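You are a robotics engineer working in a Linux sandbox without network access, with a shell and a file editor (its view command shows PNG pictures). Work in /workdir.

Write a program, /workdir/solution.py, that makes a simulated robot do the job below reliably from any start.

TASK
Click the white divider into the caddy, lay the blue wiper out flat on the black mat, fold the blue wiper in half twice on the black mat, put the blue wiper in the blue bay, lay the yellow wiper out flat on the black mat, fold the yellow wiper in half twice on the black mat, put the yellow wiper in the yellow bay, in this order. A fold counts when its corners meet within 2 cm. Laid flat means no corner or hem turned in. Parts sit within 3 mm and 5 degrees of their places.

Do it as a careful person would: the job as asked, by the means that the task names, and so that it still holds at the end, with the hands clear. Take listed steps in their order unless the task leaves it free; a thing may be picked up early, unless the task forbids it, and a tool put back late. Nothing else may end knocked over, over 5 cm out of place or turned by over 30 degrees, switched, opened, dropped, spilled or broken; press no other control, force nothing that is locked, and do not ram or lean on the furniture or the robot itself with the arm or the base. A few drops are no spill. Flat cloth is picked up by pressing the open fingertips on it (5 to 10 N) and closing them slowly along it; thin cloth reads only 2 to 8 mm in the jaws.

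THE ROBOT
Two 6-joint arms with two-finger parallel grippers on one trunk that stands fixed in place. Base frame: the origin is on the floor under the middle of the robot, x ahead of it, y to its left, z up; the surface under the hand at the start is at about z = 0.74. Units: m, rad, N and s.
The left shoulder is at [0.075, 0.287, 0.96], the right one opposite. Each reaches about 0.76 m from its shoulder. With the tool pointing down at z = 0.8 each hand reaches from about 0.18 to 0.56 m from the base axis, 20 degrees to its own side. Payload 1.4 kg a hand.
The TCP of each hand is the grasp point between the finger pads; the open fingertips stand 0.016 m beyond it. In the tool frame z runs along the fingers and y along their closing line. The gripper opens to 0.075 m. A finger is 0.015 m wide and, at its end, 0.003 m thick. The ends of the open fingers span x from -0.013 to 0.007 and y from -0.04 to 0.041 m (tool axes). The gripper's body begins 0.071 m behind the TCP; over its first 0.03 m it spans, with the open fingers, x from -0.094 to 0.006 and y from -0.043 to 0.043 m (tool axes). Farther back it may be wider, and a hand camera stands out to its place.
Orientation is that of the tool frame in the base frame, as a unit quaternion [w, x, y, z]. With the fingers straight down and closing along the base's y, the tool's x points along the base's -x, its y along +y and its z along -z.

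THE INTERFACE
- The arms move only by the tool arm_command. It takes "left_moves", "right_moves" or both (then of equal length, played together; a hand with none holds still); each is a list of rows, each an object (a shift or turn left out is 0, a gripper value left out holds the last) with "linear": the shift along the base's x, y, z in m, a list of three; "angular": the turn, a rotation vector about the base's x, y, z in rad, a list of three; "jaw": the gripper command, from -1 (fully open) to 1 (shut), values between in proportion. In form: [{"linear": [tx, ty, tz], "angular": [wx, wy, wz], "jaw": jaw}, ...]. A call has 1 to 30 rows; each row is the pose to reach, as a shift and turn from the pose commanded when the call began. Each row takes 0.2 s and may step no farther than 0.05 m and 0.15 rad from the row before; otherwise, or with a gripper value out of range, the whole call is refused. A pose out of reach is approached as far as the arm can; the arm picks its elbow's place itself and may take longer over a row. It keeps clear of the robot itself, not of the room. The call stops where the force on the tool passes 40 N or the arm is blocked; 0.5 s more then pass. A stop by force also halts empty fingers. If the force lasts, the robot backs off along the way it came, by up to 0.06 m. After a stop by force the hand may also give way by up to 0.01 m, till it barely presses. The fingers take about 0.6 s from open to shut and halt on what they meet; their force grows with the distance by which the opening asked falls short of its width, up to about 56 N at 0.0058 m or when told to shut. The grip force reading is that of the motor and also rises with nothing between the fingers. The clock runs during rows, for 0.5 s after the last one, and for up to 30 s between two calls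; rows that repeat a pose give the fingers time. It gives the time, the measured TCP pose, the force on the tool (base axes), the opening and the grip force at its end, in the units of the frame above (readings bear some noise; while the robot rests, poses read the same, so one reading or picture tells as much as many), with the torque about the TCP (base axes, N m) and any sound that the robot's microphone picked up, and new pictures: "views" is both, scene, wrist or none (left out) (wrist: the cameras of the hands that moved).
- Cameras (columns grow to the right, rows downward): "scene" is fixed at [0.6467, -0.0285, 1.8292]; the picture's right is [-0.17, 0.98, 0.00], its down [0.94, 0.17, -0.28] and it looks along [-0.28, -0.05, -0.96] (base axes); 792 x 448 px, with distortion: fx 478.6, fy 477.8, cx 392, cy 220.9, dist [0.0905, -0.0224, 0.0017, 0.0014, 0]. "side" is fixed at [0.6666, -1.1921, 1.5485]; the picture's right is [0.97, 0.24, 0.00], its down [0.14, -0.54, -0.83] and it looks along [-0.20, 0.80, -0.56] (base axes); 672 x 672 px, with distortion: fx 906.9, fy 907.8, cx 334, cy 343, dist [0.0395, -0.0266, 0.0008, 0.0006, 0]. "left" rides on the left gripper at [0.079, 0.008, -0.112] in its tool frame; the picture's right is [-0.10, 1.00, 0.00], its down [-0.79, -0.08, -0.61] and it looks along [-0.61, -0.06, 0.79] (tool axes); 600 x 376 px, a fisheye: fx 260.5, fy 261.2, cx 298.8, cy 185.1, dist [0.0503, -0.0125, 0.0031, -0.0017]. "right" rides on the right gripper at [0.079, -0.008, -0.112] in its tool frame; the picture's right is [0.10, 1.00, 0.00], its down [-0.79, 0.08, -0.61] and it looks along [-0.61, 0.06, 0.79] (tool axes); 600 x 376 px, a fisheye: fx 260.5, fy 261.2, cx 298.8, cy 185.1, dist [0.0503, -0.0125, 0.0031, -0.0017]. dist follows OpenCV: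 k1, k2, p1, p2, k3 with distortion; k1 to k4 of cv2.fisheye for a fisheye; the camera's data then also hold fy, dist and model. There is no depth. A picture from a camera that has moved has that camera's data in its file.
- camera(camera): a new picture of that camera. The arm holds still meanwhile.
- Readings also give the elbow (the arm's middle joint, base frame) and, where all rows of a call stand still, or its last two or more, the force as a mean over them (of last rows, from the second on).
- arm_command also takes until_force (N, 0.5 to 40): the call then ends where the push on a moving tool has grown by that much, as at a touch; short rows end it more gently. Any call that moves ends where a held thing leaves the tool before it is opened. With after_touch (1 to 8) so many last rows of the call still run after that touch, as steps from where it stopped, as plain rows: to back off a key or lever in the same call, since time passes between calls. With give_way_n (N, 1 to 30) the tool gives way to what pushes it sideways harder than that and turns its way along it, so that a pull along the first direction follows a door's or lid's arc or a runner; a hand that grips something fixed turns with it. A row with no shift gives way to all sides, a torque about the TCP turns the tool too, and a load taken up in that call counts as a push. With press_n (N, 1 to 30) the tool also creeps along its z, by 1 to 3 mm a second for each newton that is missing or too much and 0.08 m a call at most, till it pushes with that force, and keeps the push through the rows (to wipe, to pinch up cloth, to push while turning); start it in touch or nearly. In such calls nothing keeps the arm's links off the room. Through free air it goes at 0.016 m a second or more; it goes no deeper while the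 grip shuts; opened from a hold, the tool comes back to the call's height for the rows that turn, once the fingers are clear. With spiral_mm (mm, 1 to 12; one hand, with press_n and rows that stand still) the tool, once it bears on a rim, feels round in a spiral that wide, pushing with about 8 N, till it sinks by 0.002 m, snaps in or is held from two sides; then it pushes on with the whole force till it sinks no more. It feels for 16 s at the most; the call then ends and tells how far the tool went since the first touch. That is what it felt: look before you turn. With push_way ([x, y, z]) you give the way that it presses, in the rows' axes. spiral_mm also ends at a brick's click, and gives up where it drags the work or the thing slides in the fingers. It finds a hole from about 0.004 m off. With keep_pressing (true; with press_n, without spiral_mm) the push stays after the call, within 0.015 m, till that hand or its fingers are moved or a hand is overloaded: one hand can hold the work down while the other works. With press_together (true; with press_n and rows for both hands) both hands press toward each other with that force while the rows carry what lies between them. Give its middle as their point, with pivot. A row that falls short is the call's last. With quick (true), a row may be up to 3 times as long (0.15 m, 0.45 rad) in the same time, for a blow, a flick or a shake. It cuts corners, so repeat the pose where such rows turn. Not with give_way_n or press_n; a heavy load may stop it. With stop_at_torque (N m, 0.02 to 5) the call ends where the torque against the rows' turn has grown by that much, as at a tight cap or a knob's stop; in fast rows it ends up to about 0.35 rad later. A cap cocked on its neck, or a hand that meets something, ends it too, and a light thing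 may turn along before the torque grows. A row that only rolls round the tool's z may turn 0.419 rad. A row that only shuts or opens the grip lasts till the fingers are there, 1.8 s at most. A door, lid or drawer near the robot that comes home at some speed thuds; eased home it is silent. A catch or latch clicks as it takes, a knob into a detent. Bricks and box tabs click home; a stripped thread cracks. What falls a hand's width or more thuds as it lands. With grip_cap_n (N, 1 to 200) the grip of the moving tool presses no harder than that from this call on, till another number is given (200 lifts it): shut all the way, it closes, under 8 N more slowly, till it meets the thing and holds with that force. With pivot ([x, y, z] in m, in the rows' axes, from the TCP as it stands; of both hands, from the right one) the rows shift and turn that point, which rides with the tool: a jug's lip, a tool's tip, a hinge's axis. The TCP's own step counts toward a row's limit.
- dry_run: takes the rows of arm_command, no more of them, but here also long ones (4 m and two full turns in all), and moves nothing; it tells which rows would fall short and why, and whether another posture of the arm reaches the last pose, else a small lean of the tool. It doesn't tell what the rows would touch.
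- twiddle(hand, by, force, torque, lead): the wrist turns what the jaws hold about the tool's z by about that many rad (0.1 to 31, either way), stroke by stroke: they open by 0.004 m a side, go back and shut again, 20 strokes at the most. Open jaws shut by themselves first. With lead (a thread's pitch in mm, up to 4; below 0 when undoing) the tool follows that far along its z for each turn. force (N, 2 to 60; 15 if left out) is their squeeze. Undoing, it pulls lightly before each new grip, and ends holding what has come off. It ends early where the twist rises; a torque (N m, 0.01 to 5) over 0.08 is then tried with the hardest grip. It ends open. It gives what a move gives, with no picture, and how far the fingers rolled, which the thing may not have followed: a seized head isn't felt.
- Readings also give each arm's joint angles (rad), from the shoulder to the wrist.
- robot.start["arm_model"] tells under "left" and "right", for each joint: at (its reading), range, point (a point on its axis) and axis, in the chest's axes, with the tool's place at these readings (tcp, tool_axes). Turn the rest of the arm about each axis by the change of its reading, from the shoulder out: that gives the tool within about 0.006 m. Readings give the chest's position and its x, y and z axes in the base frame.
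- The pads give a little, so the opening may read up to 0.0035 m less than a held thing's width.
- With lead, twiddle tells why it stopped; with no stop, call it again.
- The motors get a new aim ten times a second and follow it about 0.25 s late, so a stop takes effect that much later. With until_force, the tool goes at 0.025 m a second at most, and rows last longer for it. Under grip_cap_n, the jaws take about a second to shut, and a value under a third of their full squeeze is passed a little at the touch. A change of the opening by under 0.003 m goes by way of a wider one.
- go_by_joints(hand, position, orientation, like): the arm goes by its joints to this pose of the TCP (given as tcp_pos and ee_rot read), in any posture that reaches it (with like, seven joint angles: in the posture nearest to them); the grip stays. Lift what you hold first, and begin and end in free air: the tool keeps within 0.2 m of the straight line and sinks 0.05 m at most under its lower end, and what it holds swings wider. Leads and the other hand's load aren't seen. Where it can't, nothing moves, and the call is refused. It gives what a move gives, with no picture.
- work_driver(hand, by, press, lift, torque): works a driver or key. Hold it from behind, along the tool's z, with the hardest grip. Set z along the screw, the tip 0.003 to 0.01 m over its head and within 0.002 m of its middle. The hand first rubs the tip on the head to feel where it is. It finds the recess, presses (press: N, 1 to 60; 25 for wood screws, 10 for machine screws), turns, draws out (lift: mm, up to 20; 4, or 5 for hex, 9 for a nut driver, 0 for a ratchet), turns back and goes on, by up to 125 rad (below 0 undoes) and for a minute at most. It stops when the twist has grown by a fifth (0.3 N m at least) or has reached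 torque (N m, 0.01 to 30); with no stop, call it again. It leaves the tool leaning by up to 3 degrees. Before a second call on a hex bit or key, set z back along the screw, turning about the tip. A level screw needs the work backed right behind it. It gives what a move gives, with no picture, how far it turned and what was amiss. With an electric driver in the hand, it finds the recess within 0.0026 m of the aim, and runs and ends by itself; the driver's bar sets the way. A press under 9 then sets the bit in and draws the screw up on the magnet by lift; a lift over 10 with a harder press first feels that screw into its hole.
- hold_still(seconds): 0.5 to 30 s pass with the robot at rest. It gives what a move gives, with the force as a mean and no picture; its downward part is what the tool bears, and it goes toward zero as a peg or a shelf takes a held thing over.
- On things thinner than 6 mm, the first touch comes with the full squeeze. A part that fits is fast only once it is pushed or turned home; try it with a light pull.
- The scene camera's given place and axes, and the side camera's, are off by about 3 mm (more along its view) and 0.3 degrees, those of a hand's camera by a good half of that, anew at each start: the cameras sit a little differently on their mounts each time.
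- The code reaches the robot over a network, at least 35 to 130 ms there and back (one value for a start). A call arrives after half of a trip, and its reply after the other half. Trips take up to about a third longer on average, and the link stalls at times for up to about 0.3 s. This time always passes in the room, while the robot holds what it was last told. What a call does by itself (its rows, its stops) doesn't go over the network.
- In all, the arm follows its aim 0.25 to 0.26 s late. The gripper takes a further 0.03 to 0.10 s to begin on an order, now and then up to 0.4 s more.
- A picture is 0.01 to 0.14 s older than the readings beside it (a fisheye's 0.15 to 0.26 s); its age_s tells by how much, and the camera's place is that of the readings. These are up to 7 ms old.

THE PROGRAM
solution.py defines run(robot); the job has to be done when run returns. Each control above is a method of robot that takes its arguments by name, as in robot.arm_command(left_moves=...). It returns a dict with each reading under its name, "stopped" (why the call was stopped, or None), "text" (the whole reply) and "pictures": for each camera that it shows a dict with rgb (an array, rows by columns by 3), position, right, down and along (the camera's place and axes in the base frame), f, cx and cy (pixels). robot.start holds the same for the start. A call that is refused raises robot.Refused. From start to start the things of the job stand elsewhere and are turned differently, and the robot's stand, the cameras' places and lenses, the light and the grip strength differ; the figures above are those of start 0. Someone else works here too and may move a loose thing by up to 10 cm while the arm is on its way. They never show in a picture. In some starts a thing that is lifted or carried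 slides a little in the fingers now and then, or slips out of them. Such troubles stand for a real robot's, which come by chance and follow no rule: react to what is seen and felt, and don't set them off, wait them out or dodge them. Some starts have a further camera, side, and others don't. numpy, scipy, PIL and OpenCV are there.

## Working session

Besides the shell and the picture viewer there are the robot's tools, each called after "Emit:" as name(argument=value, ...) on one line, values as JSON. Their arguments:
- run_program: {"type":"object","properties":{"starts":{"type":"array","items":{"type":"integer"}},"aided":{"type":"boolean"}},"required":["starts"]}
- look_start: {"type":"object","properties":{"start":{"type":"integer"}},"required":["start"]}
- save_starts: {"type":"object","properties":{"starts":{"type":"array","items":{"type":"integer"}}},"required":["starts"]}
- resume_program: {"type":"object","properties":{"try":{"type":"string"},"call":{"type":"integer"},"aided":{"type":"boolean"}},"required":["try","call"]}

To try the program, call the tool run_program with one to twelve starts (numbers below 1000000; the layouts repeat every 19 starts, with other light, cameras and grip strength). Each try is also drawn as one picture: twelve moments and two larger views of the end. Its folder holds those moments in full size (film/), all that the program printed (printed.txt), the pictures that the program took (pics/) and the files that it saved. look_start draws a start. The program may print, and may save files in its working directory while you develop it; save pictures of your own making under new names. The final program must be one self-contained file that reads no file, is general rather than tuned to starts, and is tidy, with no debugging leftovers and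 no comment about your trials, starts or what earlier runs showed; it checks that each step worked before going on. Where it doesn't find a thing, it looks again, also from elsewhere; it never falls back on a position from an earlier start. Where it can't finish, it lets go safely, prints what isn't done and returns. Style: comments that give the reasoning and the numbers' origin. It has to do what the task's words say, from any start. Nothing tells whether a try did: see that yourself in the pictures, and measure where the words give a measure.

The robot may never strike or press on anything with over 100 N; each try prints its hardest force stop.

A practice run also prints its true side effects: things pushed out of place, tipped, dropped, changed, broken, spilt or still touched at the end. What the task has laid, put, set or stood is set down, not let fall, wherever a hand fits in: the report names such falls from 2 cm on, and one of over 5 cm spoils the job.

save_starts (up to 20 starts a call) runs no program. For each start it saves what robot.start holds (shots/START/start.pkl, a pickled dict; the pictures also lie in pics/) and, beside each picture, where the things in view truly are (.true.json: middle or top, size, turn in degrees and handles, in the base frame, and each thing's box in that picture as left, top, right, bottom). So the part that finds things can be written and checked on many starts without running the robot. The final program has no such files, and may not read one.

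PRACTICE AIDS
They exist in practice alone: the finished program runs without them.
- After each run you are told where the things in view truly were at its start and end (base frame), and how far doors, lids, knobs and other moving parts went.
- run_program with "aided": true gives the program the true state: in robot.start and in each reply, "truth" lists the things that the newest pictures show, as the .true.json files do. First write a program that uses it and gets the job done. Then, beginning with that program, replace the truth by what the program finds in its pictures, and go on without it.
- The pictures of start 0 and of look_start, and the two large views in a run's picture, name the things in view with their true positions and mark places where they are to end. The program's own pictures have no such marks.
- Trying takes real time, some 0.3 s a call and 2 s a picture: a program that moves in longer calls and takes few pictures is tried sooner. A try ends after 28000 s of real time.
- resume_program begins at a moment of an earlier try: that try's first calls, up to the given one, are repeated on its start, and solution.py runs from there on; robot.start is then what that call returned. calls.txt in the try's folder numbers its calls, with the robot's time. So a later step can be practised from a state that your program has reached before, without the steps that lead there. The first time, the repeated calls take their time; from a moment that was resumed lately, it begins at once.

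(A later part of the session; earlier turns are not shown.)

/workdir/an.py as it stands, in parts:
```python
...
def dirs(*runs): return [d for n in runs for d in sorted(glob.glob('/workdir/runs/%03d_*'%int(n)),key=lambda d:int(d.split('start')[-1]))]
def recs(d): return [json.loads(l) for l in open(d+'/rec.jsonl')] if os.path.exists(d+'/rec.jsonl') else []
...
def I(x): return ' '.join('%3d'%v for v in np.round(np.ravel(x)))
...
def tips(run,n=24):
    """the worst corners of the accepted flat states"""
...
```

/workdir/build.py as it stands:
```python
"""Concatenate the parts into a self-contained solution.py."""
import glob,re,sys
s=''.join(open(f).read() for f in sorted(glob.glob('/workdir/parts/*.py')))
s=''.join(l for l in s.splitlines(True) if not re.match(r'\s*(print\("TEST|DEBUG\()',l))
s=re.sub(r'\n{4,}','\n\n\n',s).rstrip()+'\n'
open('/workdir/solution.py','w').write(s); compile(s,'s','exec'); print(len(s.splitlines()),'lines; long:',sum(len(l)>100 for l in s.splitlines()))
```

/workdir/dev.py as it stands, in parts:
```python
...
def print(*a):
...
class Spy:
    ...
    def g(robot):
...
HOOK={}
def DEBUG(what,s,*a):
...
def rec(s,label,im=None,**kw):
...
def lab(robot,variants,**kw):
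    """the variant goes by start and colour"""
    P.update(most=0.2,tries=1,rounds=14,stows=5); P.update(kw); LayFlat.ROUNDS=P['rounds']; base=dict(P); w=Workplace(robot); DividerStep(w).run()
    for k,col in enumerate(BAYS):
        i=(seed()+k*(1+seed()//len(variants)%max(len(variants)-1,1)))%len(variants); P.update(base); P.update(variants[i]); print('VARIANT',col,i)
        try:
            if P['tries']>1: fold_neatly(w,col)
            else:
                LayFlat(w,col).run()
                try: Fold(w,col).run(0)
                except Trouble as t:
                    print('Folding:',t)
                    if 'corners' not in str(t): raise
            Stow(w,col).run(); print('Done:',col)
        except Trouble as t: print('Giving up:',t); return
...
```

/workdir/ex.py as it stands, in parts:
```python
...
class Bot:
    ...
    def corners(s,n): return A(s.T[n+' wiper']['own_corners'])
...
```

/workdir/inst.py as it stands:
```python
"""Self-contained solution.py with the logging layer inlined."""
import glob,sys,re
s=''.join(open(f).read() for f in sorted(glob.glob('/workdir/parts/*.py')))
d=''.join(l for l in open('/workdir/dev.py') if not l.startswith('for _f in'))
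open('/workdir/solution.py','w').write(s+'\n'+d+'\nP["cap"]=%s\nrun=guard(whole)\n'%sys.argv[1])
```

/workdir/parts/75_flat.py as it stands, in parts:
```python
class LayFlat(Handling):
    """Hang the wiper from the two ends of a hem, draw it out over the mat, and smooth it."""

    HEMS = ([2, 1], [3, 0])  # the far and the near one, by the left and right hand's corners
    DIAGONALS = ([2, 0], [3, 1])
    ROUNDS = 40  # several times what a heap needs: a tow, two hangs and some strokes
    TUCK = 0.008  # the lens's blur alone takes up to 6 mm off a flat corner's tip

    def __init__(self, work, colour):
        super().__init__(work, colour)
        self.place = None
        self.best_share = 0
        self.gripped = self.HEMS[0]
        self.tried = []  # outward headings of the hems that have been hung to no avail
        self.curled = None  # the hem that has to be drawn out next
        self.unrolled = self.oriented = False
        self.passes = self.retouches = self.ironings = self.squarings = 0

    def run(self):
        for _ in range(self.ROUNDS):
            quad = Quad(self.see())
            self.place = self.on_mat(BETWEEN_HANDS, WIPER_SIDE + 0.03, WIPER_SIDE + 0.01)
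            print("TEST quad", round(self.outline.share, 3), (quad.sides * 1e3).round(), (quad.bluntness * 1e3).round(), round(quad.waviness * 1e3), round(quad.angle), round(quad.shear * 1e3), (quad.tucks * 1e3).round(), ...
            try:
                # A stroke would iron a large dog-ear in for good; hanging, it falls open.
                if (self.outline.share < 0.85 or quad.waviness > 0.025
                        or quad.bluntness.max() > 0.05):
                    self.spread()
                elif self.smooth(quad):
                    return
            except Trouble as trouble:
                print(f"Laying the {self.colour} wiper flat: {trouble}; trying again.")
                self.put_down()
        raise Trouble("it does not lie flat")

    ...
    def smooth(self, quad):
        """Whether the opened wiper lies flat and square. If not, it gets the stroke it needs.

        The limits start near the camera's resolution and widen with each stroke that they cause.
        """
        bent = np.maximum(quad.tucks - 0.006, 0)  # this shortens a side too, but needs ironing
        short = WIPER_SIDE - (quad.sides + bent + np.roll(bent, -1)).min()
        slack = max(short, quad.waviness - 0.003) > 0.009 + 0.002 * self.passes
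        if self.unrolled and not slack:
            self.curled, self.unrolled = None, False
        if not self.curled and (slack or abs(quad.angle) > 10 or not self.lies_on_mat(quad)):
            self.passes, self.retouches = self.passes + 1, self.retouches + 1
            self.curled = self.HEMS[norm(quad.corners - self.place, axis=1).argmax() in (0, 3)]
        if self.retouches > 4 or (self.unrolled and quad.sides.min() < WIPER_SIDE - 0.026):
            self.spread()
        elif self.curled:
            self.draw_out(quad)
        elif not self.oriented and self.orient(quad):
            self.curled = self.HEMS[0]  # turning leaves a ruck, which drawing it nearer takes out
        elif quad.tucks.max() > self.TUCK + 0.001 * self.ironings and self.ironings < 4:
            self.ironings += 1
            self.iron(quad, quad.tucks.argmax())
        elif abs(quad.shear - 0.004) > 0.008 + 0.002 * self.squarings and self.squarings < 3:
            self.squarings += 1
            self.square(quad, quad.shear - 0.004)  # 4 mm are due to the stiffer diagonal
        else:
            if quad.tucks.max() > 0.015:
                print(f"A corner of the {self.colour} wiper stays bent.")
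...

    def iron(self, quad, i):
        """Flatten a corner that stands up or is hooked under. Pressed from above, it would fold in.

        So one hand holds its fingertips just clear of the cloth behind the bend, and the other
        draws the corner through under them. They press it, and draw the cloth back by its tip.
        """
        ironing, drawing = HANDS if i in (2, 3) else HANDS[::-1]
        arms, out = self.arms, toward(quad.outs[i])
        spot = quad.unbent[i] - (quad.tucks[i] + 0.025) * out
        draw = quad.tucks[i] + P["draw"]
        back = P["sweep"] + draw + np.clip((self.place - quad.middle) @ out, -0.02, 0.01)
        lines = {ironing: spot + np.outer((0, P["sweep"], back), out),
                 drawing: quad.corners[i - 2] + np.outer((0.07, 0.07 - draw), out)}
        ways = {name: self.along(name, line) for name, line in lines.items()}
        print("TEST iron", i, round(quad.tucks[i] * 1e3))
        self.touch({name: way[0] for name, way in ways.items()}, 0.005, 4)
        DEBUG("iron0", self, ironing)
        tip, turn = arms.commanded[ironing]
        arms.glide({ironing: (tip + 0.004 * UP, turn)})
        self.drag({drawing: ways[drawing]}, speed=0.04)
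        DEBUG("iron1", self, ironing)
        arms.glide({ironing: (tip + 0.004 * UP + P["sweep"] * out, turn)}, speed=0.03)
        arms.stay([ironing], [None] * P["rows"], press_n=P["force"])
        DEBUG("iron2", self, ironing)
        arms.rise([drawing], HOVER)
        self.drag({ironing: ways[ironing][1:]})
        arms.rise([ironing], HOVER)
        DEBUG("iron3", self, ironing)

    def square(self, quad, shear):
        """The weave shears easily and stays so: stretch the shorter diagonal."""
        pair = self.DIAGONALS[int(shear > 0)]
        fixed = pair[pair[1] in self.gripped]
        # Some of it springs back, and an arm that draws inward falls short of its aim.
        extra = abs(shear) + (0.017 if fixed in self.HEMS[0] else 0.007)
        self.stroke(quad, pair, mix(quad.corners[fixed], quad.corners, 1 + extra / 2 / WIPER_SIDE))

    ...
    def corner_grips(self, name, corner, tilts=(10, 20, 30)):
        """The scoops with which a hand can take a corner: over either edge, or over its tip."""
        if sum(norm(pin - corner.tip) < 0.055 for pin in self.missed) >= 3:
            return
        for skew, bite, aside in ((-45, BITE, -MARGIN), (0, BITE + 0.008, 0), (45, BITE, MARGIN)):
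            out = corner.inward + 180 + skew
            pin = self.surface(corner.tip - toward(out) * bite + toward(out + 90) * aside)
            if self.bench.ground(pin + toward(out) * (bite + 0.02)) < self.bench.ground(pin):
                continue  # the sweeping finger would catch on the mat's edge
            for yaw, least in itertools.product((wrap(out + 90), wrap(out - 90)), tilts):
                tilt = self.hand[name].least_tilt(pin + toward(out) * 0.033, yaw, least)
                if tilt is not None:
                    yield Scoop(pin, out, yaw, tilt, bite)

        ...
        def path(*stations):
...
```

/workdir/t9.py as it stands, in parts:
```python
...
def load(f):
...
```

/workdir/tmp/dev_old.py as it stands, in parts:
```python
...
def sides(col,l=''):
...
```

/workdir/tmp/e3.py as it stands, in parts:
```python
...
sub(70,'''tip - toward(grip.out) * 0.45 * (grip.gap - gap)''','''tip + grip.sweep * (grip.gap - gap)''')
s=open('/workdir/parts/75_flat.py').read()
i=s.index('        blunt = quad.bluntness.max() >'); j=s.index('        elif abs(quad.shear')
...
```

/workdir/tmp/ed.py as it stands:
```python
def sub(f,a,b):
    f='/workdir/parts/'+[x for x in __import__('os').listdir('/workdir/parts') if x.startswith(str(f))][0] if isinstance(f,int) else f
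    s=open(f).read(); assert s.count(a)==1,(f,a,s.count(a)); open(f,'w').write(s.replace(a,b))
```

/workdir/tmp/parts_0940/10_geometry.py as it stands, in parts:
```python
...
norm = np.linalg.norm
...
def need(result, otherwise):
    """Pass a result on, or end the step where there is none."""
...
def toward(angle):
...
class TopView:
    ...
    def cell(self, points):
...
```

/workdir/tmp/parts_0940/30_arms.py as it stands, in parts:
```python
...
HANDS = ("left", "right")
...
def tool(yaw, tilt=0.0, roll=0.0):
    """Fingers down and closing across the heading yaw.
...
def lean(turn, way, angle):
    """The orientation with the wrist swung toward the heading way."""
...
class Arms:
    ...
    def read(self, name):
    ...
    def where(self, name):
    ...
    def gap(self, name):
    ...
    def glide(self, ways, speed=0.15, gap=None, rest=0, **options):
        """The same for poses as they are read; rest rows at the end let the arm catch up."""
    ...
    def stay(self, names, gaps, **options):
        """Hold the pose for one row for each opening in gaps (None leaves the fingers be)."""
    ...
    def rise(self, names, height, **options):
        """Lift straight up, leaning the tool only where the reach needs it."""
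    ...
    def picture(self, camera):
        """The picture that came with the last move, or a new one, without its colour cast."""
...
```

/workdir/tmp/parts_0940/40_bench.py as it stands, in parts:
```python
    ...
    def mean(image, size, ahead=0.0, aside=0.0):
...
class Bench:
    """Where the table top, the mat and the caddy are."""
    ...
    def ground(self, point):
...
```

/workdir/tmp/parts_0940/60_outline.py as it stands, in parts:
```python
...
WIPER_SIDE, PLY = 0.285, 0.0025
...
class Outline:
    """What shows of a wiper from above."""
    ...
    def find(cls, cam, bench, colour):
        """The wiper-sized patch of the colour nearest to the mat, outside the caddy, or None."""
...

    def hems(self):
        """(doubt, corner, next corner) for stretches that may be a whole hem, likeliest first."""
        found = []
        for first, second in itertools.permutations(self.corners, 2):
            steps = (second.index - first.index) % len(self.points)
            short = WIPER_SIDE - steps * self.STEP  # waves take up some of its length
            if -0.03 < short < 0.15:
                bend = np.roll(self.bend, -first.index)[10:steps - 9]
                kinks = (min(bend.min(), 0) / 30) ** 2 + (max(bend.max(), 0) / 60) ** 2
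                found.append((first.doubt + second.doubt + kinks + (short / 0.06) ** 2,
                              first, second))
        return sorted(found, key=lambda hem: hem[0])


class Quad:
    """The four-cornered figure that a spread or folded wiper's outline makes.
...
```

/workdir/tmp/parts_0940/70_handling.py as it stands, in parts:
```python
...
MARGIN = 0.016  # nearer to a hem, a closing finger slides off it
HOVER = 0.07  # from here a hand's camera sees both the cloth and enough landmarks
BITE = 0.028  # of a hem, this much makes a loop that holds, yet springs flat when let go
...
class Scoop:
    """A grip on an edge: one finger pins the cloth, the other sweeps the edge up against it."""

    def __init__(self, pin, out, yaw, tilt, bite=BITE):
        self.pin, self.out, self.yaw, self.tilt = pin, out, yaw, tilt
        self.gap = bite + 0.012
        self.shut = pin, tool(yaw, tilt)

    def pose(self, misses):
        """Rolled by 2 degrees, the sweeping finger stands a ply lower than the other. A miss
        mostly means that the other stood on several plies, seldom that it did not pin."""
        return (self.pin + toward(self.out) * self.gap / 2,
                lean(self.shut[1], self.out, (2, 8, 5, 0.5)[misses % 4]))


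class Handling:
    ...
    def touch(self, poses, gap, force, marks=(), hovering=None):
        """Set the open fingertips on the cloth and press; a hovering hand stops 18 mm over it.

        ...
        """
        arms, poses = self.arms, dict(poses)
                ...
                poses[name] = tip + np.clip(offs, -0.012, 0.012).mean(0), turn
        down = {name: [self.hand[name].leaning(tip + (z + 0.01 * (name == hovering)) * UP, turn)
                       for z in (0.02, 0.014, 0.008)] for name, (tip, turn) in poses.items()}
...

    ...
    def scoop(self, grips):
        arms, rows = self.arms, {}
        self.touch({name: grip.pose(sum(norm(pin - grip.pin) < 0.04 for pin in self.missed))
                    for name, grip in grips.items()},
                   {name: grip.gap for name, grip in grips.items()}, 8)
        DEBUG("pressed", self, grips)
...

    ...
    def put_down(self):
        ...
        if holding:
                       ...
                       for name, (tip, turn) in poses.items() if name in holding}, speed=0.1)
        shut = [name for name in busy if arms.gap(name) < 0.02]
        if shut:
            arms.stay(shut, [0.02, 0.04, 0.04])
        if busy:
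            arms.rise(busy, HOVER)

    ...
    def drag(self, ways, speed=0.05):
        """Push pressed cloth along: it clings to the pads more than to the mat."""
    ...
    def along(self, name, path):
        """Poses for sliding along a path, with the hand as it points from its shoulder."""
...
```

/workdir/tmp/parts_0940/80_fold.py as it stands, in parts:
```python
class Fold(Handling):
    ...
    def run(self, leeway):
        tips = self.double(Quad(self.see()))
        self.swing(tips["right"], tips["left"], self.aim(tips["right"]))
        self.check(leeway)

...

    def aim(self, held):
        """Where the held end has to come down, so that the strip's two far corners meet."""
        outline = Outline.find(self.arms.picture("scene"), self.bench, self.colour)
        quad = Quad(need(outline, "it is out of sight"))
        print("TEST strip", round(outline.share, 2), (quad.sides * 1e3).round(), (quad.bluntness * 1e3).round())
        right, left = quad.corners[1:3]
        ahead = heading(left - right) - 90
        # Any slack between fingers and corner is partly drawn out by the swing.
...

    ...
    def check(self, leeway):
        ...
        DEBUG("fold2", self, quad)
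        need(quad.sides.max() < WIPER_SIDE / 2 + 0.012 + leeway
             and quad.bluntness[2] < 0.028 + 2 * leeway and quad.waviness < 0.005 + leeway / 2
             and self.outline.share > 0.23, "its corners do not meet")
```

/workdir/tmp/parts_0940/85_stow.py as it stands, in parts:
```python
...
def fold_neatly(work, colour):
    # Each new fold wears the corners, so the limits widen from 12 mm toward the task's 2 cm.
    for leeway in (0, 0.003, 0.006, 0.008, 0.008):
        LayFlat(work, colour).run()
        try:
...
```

```bash
cd /workdir/tmp; cp parts_0940/75_flat.py ../parts/; python3 - <<'E'
from ed import sub
s=open('/workdir/parts/75_flat.py').read()
a=s.index('    def iron(self'); b=s.index('    def square(self')
new='''    def iron(self, quad, i):
        """Flatten a corner that stands up or is hooked under. Pressed from above, it would fold in.

        So one hand comes at it from inside, at half its height, which tips a standing one outward.
        The other draws the cloth away from it, while the first goes along and sinks onto it: the
        mat holds a hooked tip back and unrolls it. Then it is pressed, and the cloth drawn back.
        """
        ironing, drawing = HANDS if i in (2, 3) else HANDS[::-1]
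        arms, inward = self.arms, -toward(quad.outs[i])
        spot = quad.unbent[i] + quad.tucks[i] * inward  # here the pads just cover the bend
        left_over = np.clip((self.place - quad.middle) @ inward - 0.01, -0.02, 0.03)
        # The first 25 mm of the drawing hand only take up the give of the arm and of the weave.
        lines = {ironing: spot + np.outer((0.025, 0.04, left_over), inward),
                 drawing: quad.corners[i - 2] + np.outer((-0.07, -0.045, -0.01), inward)}
        ways = {name: self.along(name, line) for name, line in lines.items()}
        print("TEST iron", i, round(quad.tucks[i] * 1e3))
        self.touch({name: way[0] for name, way in ways.items()}, 0.005, 5, hovering=ironing)
        self.drag({drawing: ways[drawing][:2]})
        tip, turn = arms.commanded[ironing]
        arms.glide({ironing: (tip - 0.033 * inward, turn)}, speed=0.04)
        DEBUG("iron1", self, ironing)
        self.drag({ironing: ways[ironing][:2], drawing: ways[drawing][1:]}, speed=0.04)
        arms.stay([ironing], [None] * 8, press_n=8)
        DEBUG("iron2", self, ironing)
        arms.rise([drawing], HOVER)
        self.drag({ironing: ways[ironing][1:]})
        arms.rise([ironing], HOVER)

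'''
open('/workdir/parts/75_flat.py','w').write(s[:a]+new+s[b:])
sub(70,'a hovering hand stops 18 mm over it','a hovering hand stops 1 cm over it')
sub(70,'z + 0.01 * (name','z + 0.003 * (name')
sub(75,'''    ROUNDS = 40  # several times what a heap needs: a tow, two hangs and some strokes
    TUCK = 0.008  # the lens's blur alone takes up to 6 mm off a flat corner's tip
''','''    TUCK = 0.012  # blur takes 4 mm off a tip, and a bend of 50 degrees, as pressing leaves, 8 mm
''')
sub(75,'''    def run(self):
        for _ in range(self.ROUNDS):''','''    def run(self, rounds):
        for _ in rounds:''')
sub(75,'''                # A stroke would iron a large dog-ear in for good; hanging, it falls open.
                if (self.outline.share < 0.85 or quad.waviness > 0.025
                        or quad.bluntness.max() > 0.05):''','''                # A stroke would iron a large dog-ear in for good; hanging, it mostly falls open.
                if (self.outline.share < 0.85 or quad.waviness > 0.025
                        or (quad.bluntness.max() > 0.056 and self.rehangs < 2)):''')
sub(75,'self.passes = self.retouches = self.ironings = self.squarings = 0','self.passes = self.rehangs = self.retouches = self.ironings = self.squarings = 0')
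sub(75,'''        self.retouches = self.ironings = self.squarings = 0
        if self.outline.share > self.best''','''        self.retouches = self.ironings = self.squarings = 0
        self.rehangs += self.outline.share > 0.85
        if self.outline.share > self.best''')
sub(75,'''        short = WIPER_SIDE - (quad.sides + bent + np.roll(bent, -1)).min()
        slack = max(short, quad.waviness - 0.003) > 0.009 + 0.002 * self.passes''','''        short = WIPER_SIDE - (quad.sides + bent + np.roll(bent, -1)).min()
        slack = max(short, quad.waviness - 0.003) > 0.009 + 0.002 * (self.passes + self.rehangs)''')
sub(75,'''(self.unrolled and quad.sides.min() < WIPER_SIDE - 0.026)''','''(self.unrolled and short > 0.022)''')
sub(75,'self.ironings < 4','self.ironings < 3')
sub(75,'''            if self.bench.ground(pin + toward(out) * (bite + 0.02)) < self.bench.ground(pin):
                continue  # the sweeping finger would catch on the mat's edge
''','''            sweep = pin + toward(out) * (bite + 0.02)
            if (self.bench.ground(sweep) < self.bench.ground(pin)
                    or self.other and norm(self.other.points - sweep, axis=1).min() < 0.01):
                continue  # the sweeping finger would catch on the mat's edge or the other wiper
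''')
# retries of a scoop
sub(70,'''    def __init__(self, pin, out, yaw, tilt, bite=BITE):
        self.pin, self.out, self.yaw, self.tilt = pin, out, yaw, tilt
        self.gap = bite + 0.012
        self.shut = pin, tool(yaw, tilt)

    def pose(self, misses):
        """Rolled by 2 degrees, the sweeping finger stands a ply lower than the other. A miss
        mostly means that the other stood on several plies, seldom that it did not pin."""
        return (self.pin + toward(self.out) * self.gap / 2,
                lean(self.shut[1], self.out, (2, 8, 5, 0.5)[misses % 4]))
''','''    def __init__(self, pin, out, yaw, tilt, bite, roll):
        self.pin, self.out, self.yaw, self.tilt = pin, out, yaw, tilt
        self.gap = bite + 0.012
        self.shut = pin, tool(yaw, tilt)
        self.open = pin + toward(out) * self.gap / 2, lean(self.shut[1], out, roll)
''')
sub(70,'''        self.touch({name: grip.pose(sum(norm(pin - grip.pin) < 0.04 for pin in self.missed))
                    for name, grip in grips.items()},
''','''        self.touch({name: grip.open for name, grip in grips.items()},
''')
sub(75,'''        """The scoops with which a hand can take a corner: over either edge, or over its tip."""
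        if sum(norm(pin - corner.tip) < 0.055 for pin in self.missed) >= 3:
            return
        for skew, bite, aside in ((-45, BITE, -MARGIN), (0, BITE + 0.008, 0), (45, BITE, MARGIN)):
            out = corner.inward + 180 + skew
''','''        """The scoops with which a hand can take a corner: over either edge, or over its tip.

        Rolled by 2 degrees, the sweeping finger stands a ply lower than the other. After a miss
        it stands lower still, and the bite is longer, so that the cloth buckles more readily.
        """
        misses = sum(norm(pin - corner.tip) < 0.06 for pin in self.missed)
        if misses >= 3:
            return
        for skew, aside in ((-45, -MARGIN), (0, 0), (45, MARGIN)):
            out, bite = corner.inward + 180 + skew, BITE + 0.008 * (misses + (skew == 0))
''')
sub(75,'yield Scoop(pin, out, yaw, tilt, bite)','yield Scoop(pin, out, yaw, tilt, bite, 2 + 2 * misses)')
sub(70,'''        shut = [name for name in busy if arms.gap(name) < 0.02]
        if shut:
''','''        shut = [name for name in busy if arms.gap(name) < 0.02]
        if shut and not holding:
            arms.rise(shut, 0.02)  # opened while they press, the fingers would ruck the cloth
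        if shut:
''')
sub(85,'''    for leeway in (0, 0.003, 0.006, 0.008, 0.008):
        LayFlat(work, colour).run()''','''    rounds = iter(range(45))  # four times what a heap needs: a tow, two hangs and some strokes
    for leeway in (0, 0.003, 0.006, 0.006):
        LayFlat(work, colour).run(rounds)''')
sub(85,'''    # Each new fold wears the corners, so the limits widen from 12 mm toward the task's 2 cm.
    rounds = iter(range(45))  # four times what a heap needs: a tow, two hangs and some strokes
''','''    rounds = iter(range(45))  # four times what a heap needs: a tow, two hangs and some strokes
    # Each new fold wears the corners, so the limits widen from 12 mm toward the task's 2 cm.
''')
sub(80,'self.aim(tips["right"]))','self.aim(tips["right"], leeway))')
sub(80,'''    def aim(self, held):
        """Where the held end has to come down, so that the strip's two far corners meet."""
        outline = Outline.find(self.arms.picture("scene"), self.bench, self.colour)
        quad = Quad(need(outline, "it is out of sight"))
''','''    def aim(self, held, leeway):
        """Check the first fold; gives where the held end has to go for the far corners to meet."""
        outline = Outline.find(self.arms.picture("scene"), self.bench, self.colour)
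        hidden = held - [self.STUB, MARGIN, 0]  # the corner under the hand
        quad = Quad(need(outline, "it is out of sight").hull(hidden))
''')
sub(80,'''        right, left = quad.corners[1:3]
''','''        need(quad.sides[1] < WIPER_SIDE + 0.018 + leeway and quad.bluntness[2] < 0.028 + 2 * leeway,
             "the corners of the first fold do not meet")
        right, left = quad.corners[1:3]
''')
sub(60,'''    def hems(self):''','''    def hull(self, point):
        """The convex outline round this one and a further point."""
        cells = self.view.cell(np.vstack([self.points, point])).round().astype(np.int32)
        mask = cv2.fillConvexPoly(np.zeros(self.mask.shape, np.uint8), cv2.convexHull(cells), 1)
        return Outline(self.view, mask > 0)

    def hems(self):''')
sub(80,'''        need(quad.sides.max() < WIPER_SIDE / 2 + 0.012 + leeway
''','''        sides = quad.sides - [0, 0, 0.005, 0]  # the ridge that was held lengthens the left one
        need(sides.max() < WIPER_SIDE / 2 + 0.012 + leeway
''')
E
cd ..; cat >> dev.py <<'E'
for _l in ('iron1','iron2'): HOOK[_l]=(lambda l:lambda s,h:rec(s,l,s.arms.picture(h)['rgb'][50:250,190:410]*1.3,tip=s.arms.where(h)[0]))(_l)
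E
cat > tmp/strips2.py <<'E'
import sys; sys.path.insert(0,'/workdir')
import an,dev,json,glob,cv2,numpy as np,re,pickle,builtins
A=np.array
for d in an.dirs(*sys.argv[1].split(',')):
    fs=sorted(glob.glob(d+'/pics/*_scene.png')); G=[cv2.imread(f)[...,::-1].astype(np.float32) for f in fs]; R=an.recs(d)
    for k,r in enumerate(R):
        if r['l']=='fold1':
            p=[q for q in R[:k] if q['l']=='flat'][-1]; c,_,b=pickle.load(open(glob.glob(d+'/k%03d_*'%p['i'])[0],'rb')); g=c['rgb'].astype(np.float32)
            n=np.argmax([np.corrcoef(g[::3,::3,1].ravel(),x[::3,::3,1].ravel())[0,1] for x in G]); c['rgb']=G[n+1]*(g.mean((0,1))/G[n].mean((0,1)))
            B=dev.Bench.__new__(dev.Bench); B.__dict__=b; o=dev.Outline.find(c,B,r['col']); q0=dev.Quad(o); q=dev.Quad(o.hull(A(r['tip'])-[.016,.016,0]))
            builtins.print(d[-3:],r['col'][0],an.I(q0.sides*1e3),'->',an.I(q.sides*1e3),'|',an.I(q.bluntness*1e3),'| d right',an.I((q.corners-q0.corners)[1,:2]*1e3),'left',an.I((q.corners-q0.corners)[2,:2]*1e3))
E
python3 tmp/strips2.py 294; rm -f log.txt
```

```text
240 b 127 290 144 293 -> 147 291 145 294 |  10  20  17  17 | d right   0   0 left   1   1
240 y 128 282 145 288 -> 142 283 145 290 |  10  20  18  18 | d right   0  -1 left   1   0
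241 b 136 286 140 288 -> 145 288 142 294 |  11  22  17  17 | d right  -3   0 left   1   2
241 y 133 286 140 277 -> 143 285 140 291 |  11  17  17  14 | d right   0   1 left   0   0
242 b 130 286 145 290 -> 143 287 145 292 |  10  17  17  17 | d right   0  -1 left   0   0
242 y 126 285 142 289 -> 142 285 143 289 |  11  20  19  16 | d right   1   1 left   1   1
243 b 131 284 144 286 -> 139 286 145 289 |  10  17  19  18 | d right   0  -1 left   1   0
243 b 129 290 144 281 -> 136 292 144 287 |  13  24  26  17 | d right   1  -1 left   1   0
243 b 133 284 143 278 -> 137 286 143 287 |  11  26  19  19 | d right   0  -1 left   2   1
244 b 131 286 146 288 -> 143 286 147 289 |  11  13  16  13 | d right   2   1 left   1   1
244 y 135 284 143 287 -> 145 284 144 287 |  11  15  17  16 | d right   0   1 left   0   1
245 b 142 293 145 248 -> 146 294 146 289 |  11  19  15  13 | d right   1  -1 left   1   0
245 y 273 360 139  96 -> 131 300 140 290 |  11  24  17  17 | d right  23  59 left   2   0
247 b 127 283 142 292 -> 145 285 143 295 |  12  17  16  17 | d right   3  -1 left   0   2
247 y 130 285 144 293 -> 146 286 145 292 |  11  18  17  17 | d right   0   0 left   0   1
248 b 133 287 143 288 -> 146 290 143 289 |  11  18  16  15 | d right   0  -1 left   1   2
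248 y 132 289 145 287 -> 145 290 146 289 |  11  16  15  15 | d right   1   0 left   1   1
249 b 132 295 144 285 -> 145 294 143 293 |  11  21  17  13 | d right  -1   0 left   0   0
249 y 140 309 135 252 -> 144 297 137 289 |  11  24  32  20 | d right   2  12 left   0   0
250 b 130 287 141 286 -> 143 288 144 291 |  12  17  15  15 | d right   0   0 left   4   1
250 y 128 287 143 288 -> 142 289 144 287 |  10  18  18  15 | d right  -1  -1 left   0   1
251 b 131 290 142 288 -> 141 292 142 294 |  10  29  15  13 | d right  -2   0 left   1   1
251 y 130 286 143 289 -> 143 288 144 289 |  11  17  17  17 | d right   0  -2 left   0   0
```

```bash
cd /workdir/tmp; python3 - <<'E'
from ed import sub
sub(80,'the tips lie some 6 mm inside it','the tips lie some 7 mm inside it')
sub(80,'[length + 0.006, 0.01, 0]','[length + 0.007, 0.01, 0]')
E
cd ..; sed -i 's/LayFlat(w,col).run()/LayFlat(w,col).run(range(14))/' dev.py; python3 build.py; python3 -m pyflakes solution.py 2>&1 | head; python3 inst.py 1100
```

```text
1931 lines; long: 0
python3.13: No module named pyflakes
```

Emit:
run_program(starts=[252,253,254,255,256,257,258,259,260,261,262,263], aided=true)

```text
start 252: the program ran to its end; ended at 628 s after 197 calls; force stops 1, the hardest at 40 N; side effects: none; picture: runs/296_start252/film.png
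truly, at the start (base frame, m): white divider middle [0.347, -0.28, 0.771], turned 1.0 degrees; blue wiper middle [0.259, 0.297, 0.759], its own corners [[0.196, 0.389, 0.741], [0.236, 0.291, 0.741], [0.297, 0.195, 0.741], [0.31, 0.388, 0.743]], 31% lying open; black mat top [0.42, -0.04, 0.743], turned -90.0 degrees; blue bay top [0.306, -0.41, 0.744], turned -90.0 degrees; yellow wiper middle [0.544, 0.201, 0.758], its own corners [[0.528, 0.255, 0.746], [0.593, 0.209, 0.741], [0.62, 0.108, 0.745], [0.427, 0.216, 0.741]], 33% lying open; yellow bay top [0.494, -0.41, 0.744], turned -90.0 degrees; wiper caddy middle [0.4, -0.41, 0.758], turned -90.0 degrees
truly, at the end (base frame, m): white divider middle [0.4, -0.41, 0.775], turned -90.0 degrees; blue wiper middle [0.308, -0.418, 0.748], its own corners [[0.375, -0.347, 0.752], [0.373, -0.346, 0.751], [0.367, -0.346, 0.745], [0.37, -0.351, 0.745]], 26% lying open; black mat top [0.42, -0.04, 0.743], turned -90.0 degrees; blue bay top [0.306, -0.41, 0.744], turned -90.0 degrees; yellow wiper middle [0.499, -0.413, 0.748], its own corners [[0.567, -0.345, 0.757], [0.557, -0.338, 0.749], [0.555, -0.336, 0.75], [0.564, -0.343, 0.757]], 27% lying open; yellow bay top [0.494, -0.41, 0.744], turned -90.0 degrees; wiper caddy middle [0.4, -0.41, 0.758], turned -90.0 degrees; folded blue t-shirt middle [0.402, 0.851, 0.769], turned -89.0 degrees; folded blue t-shirt middle [0.41, 0.842, 0.749], turned -91.0 degrees

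start 253: the program ran to its end; ended at 738 s after 262 calls; force stops 0; side effects: none; picture: runs/296_start253/film.png
truly, at the start (base frame, m): white divider middle [0.374, -0.18, 0.771], turned 0.0 degrees; blue wiper middle [0.258, 0.406, 0.758], its own corners [[0.194, 0.498, 0.741], [0.236, 0.398, 0.741], [0.264, 0.302, 0.741], [0.332, 0.482, 0.743]], 32% lying open; black mat top [0.42, 0.06, 0.743], turned -90.0 degrees; blue bay top [0.306, -0.31, 0.744], turned -90.0 degrees; yellow wiper middle [0.522, 0.423, 0.757], its own corners [[0.493, 0.494, 0.741], [0.582, 0.436, 0.741], [0.597, 0.344, 0.741], [0.404, 0.427, 0.741]], 34% lying open; yellow bay top [0.494, -0.31, 0.744], turned -90.0 degrees; wiper caddy middle [0.4, -0.31, 0.758], turned -90.0 degrees
truly, at the end (base frame, m): white divider middle [0.4, -0.31, 0.775], turned -90.0 degrees; blue wiper middle [0.312, -0.319, 0.748], its own corners [[0.373, -0.246, 0.747], [0.373, -0.247, 0.745], [0.381, -0.253, 0.762], [0.374, -0.254, 0.76]], 26% lying open; black mat top [0.42, 0.06, 0.743], turned -90.0 degrees; blue bay top [0.306, -0.31, 0.744], turned -90.0 degrees; yellow wiper middle [0.503, -0.321, 0.748], its own corners [[0.563, -0.249, 0.762], [0.563, -0.253, 0.768], [0.566, -0.257, 0.768], [0.559, -0.261, 0.75]], 26% lying open; yellow bay top [0.494, -0.31, 0.744], turned -90.0 degrees; wiper caddy middle [0.4, -0.31, 0.758], turned -90.0 degrees

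start 254: the program ran to its end; ended at 527 s after 162 calls; force stops 0; side effects: none; picture: runs/296_start254/film.png
truly, at the start (base frame, m): white divider middle [0.396, -0.275, 0.771], turned 0.0 degrees; blue wiper middle [0.325, 0.29, 0.763], its own corners [[0.246, 0.356, 0.741], [0.298, 0.286, 0.741], [0.316, 0.213, 0.741], [0.419, 0.348, 0.744]], 26% lying open; black mat top [0.47, -0.04, 0.743], turned -90.0 degrees; blue bay top [0.356, -0.41, 0.744], turned -90.0 degrees; yellow wiper middle [0.635, 0.287, 0.757], its own corners [[0.626, 0.358, 0.741], [0.681, 0.268, 0.741], [0.664, 0.173, 0.745], [0.512, 0.341, 0.741]], 35% lying open; yellow bay top [0.544, -0.41, 0.744], turned -90.0 degrees; wiper caddy middle [0.45, -0.41, 0.758], turned -90.0 degrees
truly, at the end (base frame, m): white divider middle [0.45, -0.41, 0.775], turned -90.0 degrees; blue wiper middle [0.362, -0.419, 0.748], its own corners [[0.424, -0.348, 0.759], [0.422, -0.344, 0.756], [0.42, -0.345, 0.749], [0.424, -0.348, 0.747]], 26% lying open; black mat top [0.47, -0.04, 0.743], turned -90.0 degrees; blue bay top [0.356, -0.41, 0.744], turned -90.0 degrees; yellow wiper middle [0.557, -0.42, 0.748], its own corners [[0.626, -0.351, 0.748], [0.62, -0.35, 0.749], [0.622, -0.35, 0.755], [0.626, -0.357, 0.746]], 25% lying open; yellow bay top [0.544, -0.41, 0.744], turned -90.0 degrees; wiper caddy middle [0.45, -0.41, 0.758], turned -90.0 degrees

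start 255: the program ran to its end; ended at 714 s after 225 calls; force stops 0; side effects: none; picture: runs/296_start255/film.png
truly, at the start (base frame, m): white divider middle [0.345, -0.264, 0.771], turned 7.0 degrees; blue wiper middle [0.308, 0.305, 0.761], its own corners [[0.249, 0.395, 0.741], [0.286, 0.303, 0.741], [0.305, 0.217, 0.741], [0.375, 0.382, 0.743]], 28% lying open; black mat top [0.47, -0.04, 0.743], turned -90.0 degrees; blue bay top [0.356, -0.41, 0.744], turned -90.0 degrees; yellow wiper middle [0.604, 0.276, 0.757], its own corners [[0.594, 0.358, 0.741], [0.662, 0.286, 0.741], [0.656, 0.169, 0.743], [0.496, 0.314, 0.741]], 33% lying open; yellow bay top [0.544, -0.41, 0.744], turned -90.0 degrees; wiper caddy middle [0.45, -0.41, 0.758], turned -90.0 degrees
truly, at the end (base frame, m): white divider middle [0.45, -0.409, 0.775], turned -90.0 degrees; blue wiper middle [0.361, -0.424, 0.748], its own corners [[0.431, -0.358, 0.745], [0.421, -0.366, 0.765], [0.422, -0.351, 0.758], [0.425, -0.364, 0.747]], 26% lying open; black mat top [0.47, -0.04, 0.743], turned -90.0 degrees; blue bay top [0.356, -0.409, 0.744], turned -90.0 degrees; yellow wiper middle [0.553, -0.425, 0.748], its own corners [[0.625, -0.36, 0.747], [0.624, -0.362, 0.748], [0.627, -0.364, 0.755], [0.623, -0.365, 0.745]], 26% lying open; yellow bay top [0.544, -0.41, 0.744], turned -90.0 degrees; wiper caddy middle [0.45, -0.409, 0.758], turned -90.0 degrees

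start 256: the program ran to its end; ended at 740 s after 221 calls; force stops 0; side effects: none; picture: runs/296_start256/film.png
truly, at the start (base frame, m): white divider middle [0.377, -0.279, 0.771], turned -4.0 degrees; blue wiper middle [0.295, 0.271, 0.76], its own corners [[0.241, 0.359, 0.741], [0.261, 0.258, 0.741], [0.294, 0.175, 0.741], [0.361, 0.342, 0.743]], 31% lying open; black mat top [0.42, -0.04, 0.743], turned -90.0 degrees; blue bay top [0.306, -0.41, 0.744], turned -90.0 degrees; yellow wiper middle [0.573, 0.25, 0.757], its own corners [[0.564, 0.323, 0.741], [0.629, 0.239, 0.741], [0.614, 0.137, 0.744], [0.459, 0.299, 0.741]], 35% lying open; yellow bay top [0.494, -0.41, 0.744], turned -90.0 degrees; wiper caddy middle [0.4, -0.41, 0.758], turned -90.0 degrees
truly, at the end (base frame, m): white divider middle [0.4, -0.41, 0.775], turned -90.0 degrees; blue wiper middle [0.315, 0.393, 0.753], its own corners [[0.452, 0.284, 0.76], [0.294, 0.473, 0.749], [0.254, 0.388, 0.741], [0.335, 0.443, 0.748]], 26% lying open; black mat top [0.42, -0.04, 0.743], turned -90.0 degrees; blue bay top [0.306, -0.41, 0.744], turned -90.0 degrees; yellow wiper middle [0.56, 0.273, 0.756], its own corners [[0.566, 0.324, 0.741], [0.629, 0.239, 0.741], [0.501, 0.134, 0.744], [0.486, 0.367, 0.741]], 38% lying open; yellow bay top [0.494, -0.41, 0.744], turned -90.0 degrees; wiper caddy middle [0.4, -0.41, 0.758], turned -90.0 degrees
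EXC

start 257: the program ran to its end; ended at 673 s after 215 calls; force stops 0; side effects: none; picture: runs/296_start257/film.png
truly, at the start (base frame, m): white divider middle [0.292, -0.375, 0.771], turned -179.0 degrees; blue wiper middle [0.279, 0.178, 0.761], its own corners [[0.22, 0.261, 0.741], [0.244, 0.174, 0.741], [0.274, 0.081, 0.741], [0.348, 0.257, 0.743]], 31% lying open; black mat top [0.42, -0.14, 0.743], turned -90.0 degrees; blue bay top [0.306, -0.51, 0.744], turned -90.0 degrees; yellow wiper middle [0.552, 0.156, 0.757], its own corners [[0.547, 0.228, 0.741], [0.605, 0.148, 0.741], [0.592, 0.043, 0.744], [0.429, 0.215, 0.741]], 36% lying open; yellow bay top [0.494, -0.51, 0.744], turned -90.0 degrees; wiper caddy middle [0.4, -0.51, 0.758], turned -90.0 degrees
truly, at the end (base frame, m): white divider middle [0.4, -0.51, 0.775], turned 90.0 degrees; blue wiper middle [0.314, -0.52, 0.748], its own corners [[0.376, -0.451, 0.763], [0.374, -0.448, 0.76], [0.378, -0.45, 0.755], [0.371, -0.461, 0.753]], 27% lying open; black mat top [0.42, -0.14, 0.743], turned -90.0 degrees; blue bay top [0.306, -0.51, 0.744], turned -90.0 degrees; yellow wiper middle [0.496, -0.519, 0.749], its own corners [[0.566, -0.453, 0.746], [0.559, -0.447, 0.746], [0.562, -0.452, 0.748], [0.566, -0.466, 0.747]], 26% lying open; yellow bay top [0.494, -0.51, 0.744], turned -90.0 degrees; wiper caddy middle [0.4, -0.51, 0.758], turned -90.0 degrees; folded blue t-shirt middle [0.402, 0.751, 0.769], turned -89.0 degrees; folded blue t-shirt middle [0.41, 0.742, 0.749], turned -91.0 degrees

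start 258: the program ran to its end; ended at 117 s after 22 calls; force stops 0; side effects: none; picture: runs/296_start258/film.png
truly, at the start (base frame, m): white divider middle [0.37, -0.22, 0.771], turned 0.0 degrees; blue wiper middle [0.295, 0.321, 0.76], its own corners [[0.241, 0.409, 0.741], [0.261, 0.308, 0.741], [0.294, 0.225, 0.741], [0.361, 0.392, 0.743]], 31% lying open; black mat top [0.42, 0.01, 0.743], turned -90.0 degrees; blue bay top [0.306, -0.36, 0.744], turned -90.0 degrees; yellow wiper middle [0.557, 0.359, 0.758], its own corners [[0.553, 0.424, 0.742], [0.609, 0.351, 0.741], [0.625, 0.281, 0.741], [0.429, 0.354, 0.741]], 32% lying open; yellow bay top [0.494, -0.36, 0.744], turned -90.0 degrees; wiper caddy middle [0.4, -0.36, 0.758], turned -90.0 degrees
truly, at the end (base frame, m): white divider middle [0.37, -0.22, 0.771], turned 0.0 degrees; blue wiper middle [0.295, 0.321, 0.76], its own corners [[0.241, 0.409, 0.741], [0.261, 0.308, 0.741], [0.294, 0.225, 0.741], [0.361, 0.392, 0.743]], 31% lying open; black mat top [0.42, 0.01, 0.743], turned -90.0 degrees; blue bay top [0.306, -0.36, 0.744], turned -90.0 degrees; yellow wiper middle [0.557, 0.359, 0.758], its own corners [[0.553, 0.424, 0.742], [0.609, 0.351, 0.741], [0.625, 0.281, 0.741], [0.429, 0.354, 0.741]], 32% lying open; yellow bay top [0.494, -0.36, 0.744], turned -90.0 degrees; wiper caddy middle [0.4, -0.36, 0.758], turned -90.0 degrees

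start 259: the program ran to its end; ended at 641 s after 193 calls; force stops 0; side effects: none; picture: runs/296_start259/film.png
truly, at the start (base frame, m): white divider middle [0.416, -0.331, 0.771], turned -1.0 degrees; blue wiper middle [0.315, 0.232, 0.76], its own corners [[0.25, 0.313, 0.741], [0.281, 0.217, 0.741], [0.328, 0.131, 0.741], [0.38, 0.312, 0.743]], 30% lying open; black mat top [0.47, -0.09, 0.743], turned -90.0 degrees; blue bay top [0.356, -0.46, 0.744], turned -90.0 degrees; yellow wiper middle [0.609, 0.187, 0.757], its own corners [[0.594, 0.265, 0.741], [0.663, 0.197, 0.741], [0.684, 0.088, 0.747], [0.467, 0.2, 0.741]], 38% lying open; yellow bay top [0.544, -0.46, 0.744], turned -90.0 degrees; wiper caddy middle [0.45, -0.46, 0.758], turned -90.0 degrees
truly, at the end (base frame, m): white divider middle [0.45, -0.46, 0.775], turned -90.0 degrees; blue wiper middle [0.361, -0.466, 0.747], its own corners [[0.425, -0.394, 0.753], [0.422, -0.391, 0.751], [0.421, -0.393, 0.747], [0.421, -0.397, 0.745]], 26% lying open; black mat top [0.47, -0.09, 0.743], turned -90.0 degrees; blue bay top [0.356, -0.46, 0.744], turned -90.0 degrees; yellow wiper middle [0.551, -0.468, 0.748], its own corners [[0.614, -0.403, 0.765], [0.615, -0.399, 0.745], [0.616, -0.398, 0.759], [0.606, -0.402, 0.764]], 26% lying open; yellow bay top [0.544, -0.46, 0.744], turned -90.0 degrees; wiper caddy middle [0.45, -0.46, 0.758], turned -90.0 degrees; folded blue t-shirt middle [0.452, 0.801, 0.769], turned -89.0 degrees; folded blue t-shirt middle [0.46, 0.792, 0.749], turned -91.0 degrees

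start 260: the program ran to its end; ended at 698 s after 227 calls; force stops 0; side effects: none; picture: runs/296_start260/film.png
truly, at the start (base frame, m): white divider middle [0.445, -0.379, 0.771], turned -2.0 degrees; blue wiper middle [0.338, 0.187, 0.762], its own corners [[0.276, 0.274, 0.741], [0.312, 0.191, 0.741], [0.335, 0.076, 0.744], [0.413, 0.261, 0.743]], 30% lying open; black mat top [0.47, -0.14, 0.743], turned -90.0 degrees; blue bay top [0.356, -0.51, 0.744], turned -90.0 degrees; yellow wiper middle [0.592, 0.119, 0.759], its own corners [[0.548, 0.188, 0.741], [0.638, 0.135, 0.741], [0.677, 0.041, 0.744], [0.482, 0.132, 0.741]], 33% lying open; yellow bay top [0.544, -0.51, 0.744], turned -90.0 degrees; wiper caddy middle [0.45, -0.51, 0.758], turned -90.0 degrees
truly, at the end (base frame, m): white divider middle [0.45, -0.51, 0.775], turned -90.0 degrees; blue wiper middle [0.361, -0.509, 0.748], its own corners [[0.425, -0.438, 0.757], [0.423, -0.436, 0.754], [0.421, -0.437, 0.75], [0.409, -0.451, 0.75]], 26% lying open; black mat top [0.47, -0.14, 0.743], turned -90.0 degrees; blue bay top [0.356, -0.51, 0.744], turned -90.0 degrees; yellow wiper middle [0.554, -0.517, 0.748], its own corners [[0.624, -0.453, 0.746], [0.623, -0.451, 0.748], [0.627, -0.455, 0.75], [0.626, -0.456, 0.745]], 26% lying open; yellow bay top [0.544, -0.51, 0.744], turned -90.0 degrees; wiper caddy middle [0.45, -0.51, 0.758], turned -90.0 degrees; folded blue t-shirt middle [0.452, 0.751, 0.769], turned -89.0 degrees; folded blue t-shirt middle [0.46, 0.742, 0.749], turned -91.0 degrees

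start 261: the program ran to its end; ended at 583 s after 185 calls; force stops 0; side effects: none; picture: runs/296_start261/film.png
truly, at the start (base frame, m): white divider middle [0.412, -0.226, 0.771], turned 3.0 degrees; blue wiper middle [0.345, 0.321, 0.76], its own corners [[0.291, 0.409, 0.741], [0.311, 0.308, 0.741], [0.344, 0.225, 0.741], [0.411, 0.392, 0.743]], 31% lying open; black mat top [0.47, 0.01, 0.743], turned -90.0 degrees; blue bay top [0.356, -0.36, 0.744], turned -90.0 degrees; yellow wiper middle [0.646, 0.305, 0.756], its own corners [[0.602, 0.373, 0.741], [0.701, 0.328, 0.741], [0.721, 0.206, 0.741], [0.52, 0.295, 0.741]], 36% lying open; yellow bay top [0.544, -0.36, 0.744], turned -90.0 degrees; wiper caddy middle [0.45, -0.36, 0.758], turned -90.0 degrees
truly, at the end (base frame, m): white divider middle [0.45, -0.36, 0.775], turned -90.0 degrees; blue wiper middle [0.357, -0.363, 0.748], its own corners [[0.419, -0.292, 0.761], [0.415, -0.293, 0.758], [0.415, -0.29, 0.751], [0.418, -0.293, 0.746]], 26% lying open; black mat top [0.47, 0.01, 0.743], turned -90.0 degrees; blue bay top [0.356, -0.36, 0.744], turned -90.0 degrees; yellow wiper middle [0.556, -0.37, 0.748], its own corners [[0.626, -0.307, 0.746], [0.623, -0.303, 0.751], [0.627, -0.306, 0.752], [0.625, -0.308, 0.745]], 25% lying open; yellow bay top [0.544, -0.36, 0.744], turned -90.0 degrees; wiper caddy middle [0.45, -0.36, 0.758], turned -90.0 degrees

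start 262: the program ran to its end; ended at 582 s after 186 calls; force stops 0; side effects: none; picture: runs/296_start262/film.png
truly, at the start (base frame, m): white divider middle [0.467, -0.18, 0.771], turned 1.0 degrees; blue wiper middle [0.324, 0.369, 0.762], its own corners [[0.258, 0.447, 0.741], [0.296, 0.369, 0.741], [0.311, 0.278, 0.741], [0.401, 0.44, 0.743]], 28% lying open; black mat top [0.47, 0.06, 0.743], turned -90.0 degrees; blue bay top [0.356, -0.31, 0.744], turned -90.0 degrees; yellow wiper middle [0.583, 0.338, 0.759], its own corners [[0.56, 0.401, 0.741], [0.643, 0.337, 0.741], [0.662, 0.262, 0.744], [0.449, 0.335, 0.741]], 33% lying open; yellow bay top [0.544, -0.31, 0.744], turned -90.0 degrees; wiper caddy middle [0.45, -0.31, 0.758], turned -90.0 degrees
truly, at the end (base frame, m): white divider middle [0.45, -0.31, 0.775], turned -90.0 degrees; blue wiper middle [0.361, -0.315, 0.747], its own corners [[0.425, -0.243, 0.753], [0.422, -0.241, 0.753], [0.422, -0.239, 0.748], [0.421, -0.243, 0.746]], 26% lying open; black mat top [0.47, 0.06, 0.743], turned -90.0 degrees; blue bay top [0.356, -0.31, 0.744], turned -90.0 degrees; yellow wiper middle [0.557, -0.322, 0.748], its own corners [[0.625, -0.256, 0.747], [0.623, -0.254, 0.752], [0.627, -0.257, 0.753], [0.626, -0.257, 0.746]], 27% lying open; yellow bay top [0.544, -0.31, 0.744], turned -90.0 degrees

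start 263: the program ran to its end; ended at 677 s after 220 calls; force stops 0; side effects: none; picture: runs/296_start263/film.png
truly, at the start (base frame, m): white divider middle [0.431, -0.219, 0.771], turned 173.0 degrees; blue wiper middle [0.395, 0.321, 0.76], its own corners [[0.341, 0.409, 0.741], [0.361, 0.308, 0.741], [0.394, 0.225, 0.741], [0.461, 0.392, 0.743]], 31% lying open; black mat top [0.52, 0.01, 0.743], turned -90.0 degrees; blue bay top [0.406, -0.36, 0.744], turned -90.0 degrees; yellow wiper middle [0.65, 0.353, 0.756], its own corners [[0.616, 0.405, 0.741], [0.701, 0.343, 0.741], [0.724, 0.242, 0.741], [0.527, 0.358, 0.741]], 36% lying open; yellow bay top [0.594, -0.36, 0.744], turned -90.0 degrees; wiper caddy middle [0.5, -0.36, 0.758], turned -90.0 degrees
truly, at the end (base frame, m): white divider middle [0.5, -0.36, 0.775], turned 90.0 degrees; blue wiper middle [0.412, -0.369, 0.748], its own corners [[0.473, -0.294, 0.755], [0.469, -0.293, 0.754], [0.471, -0.292, 0.751], [0.47, -0.297, 0.749]], 26% lying open; black mat top [0.52, 0.01, 0.743], turned -90.0 degrees; blue bay top [0.406, -0.36, 0.744], turned -90.0 degrees; yellow wiper middle [0.608, -0.376, 0.749], its own corners [[0.68, -0.316, 0.747], [0.679, -0.312, 0.748], [0.682, -0.316, 0.756], [0.681, -0.322, 0.745]], 25% lying open; yellow bay top [0.594, -0.36, 0.744], turned -90.0 degrees
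```

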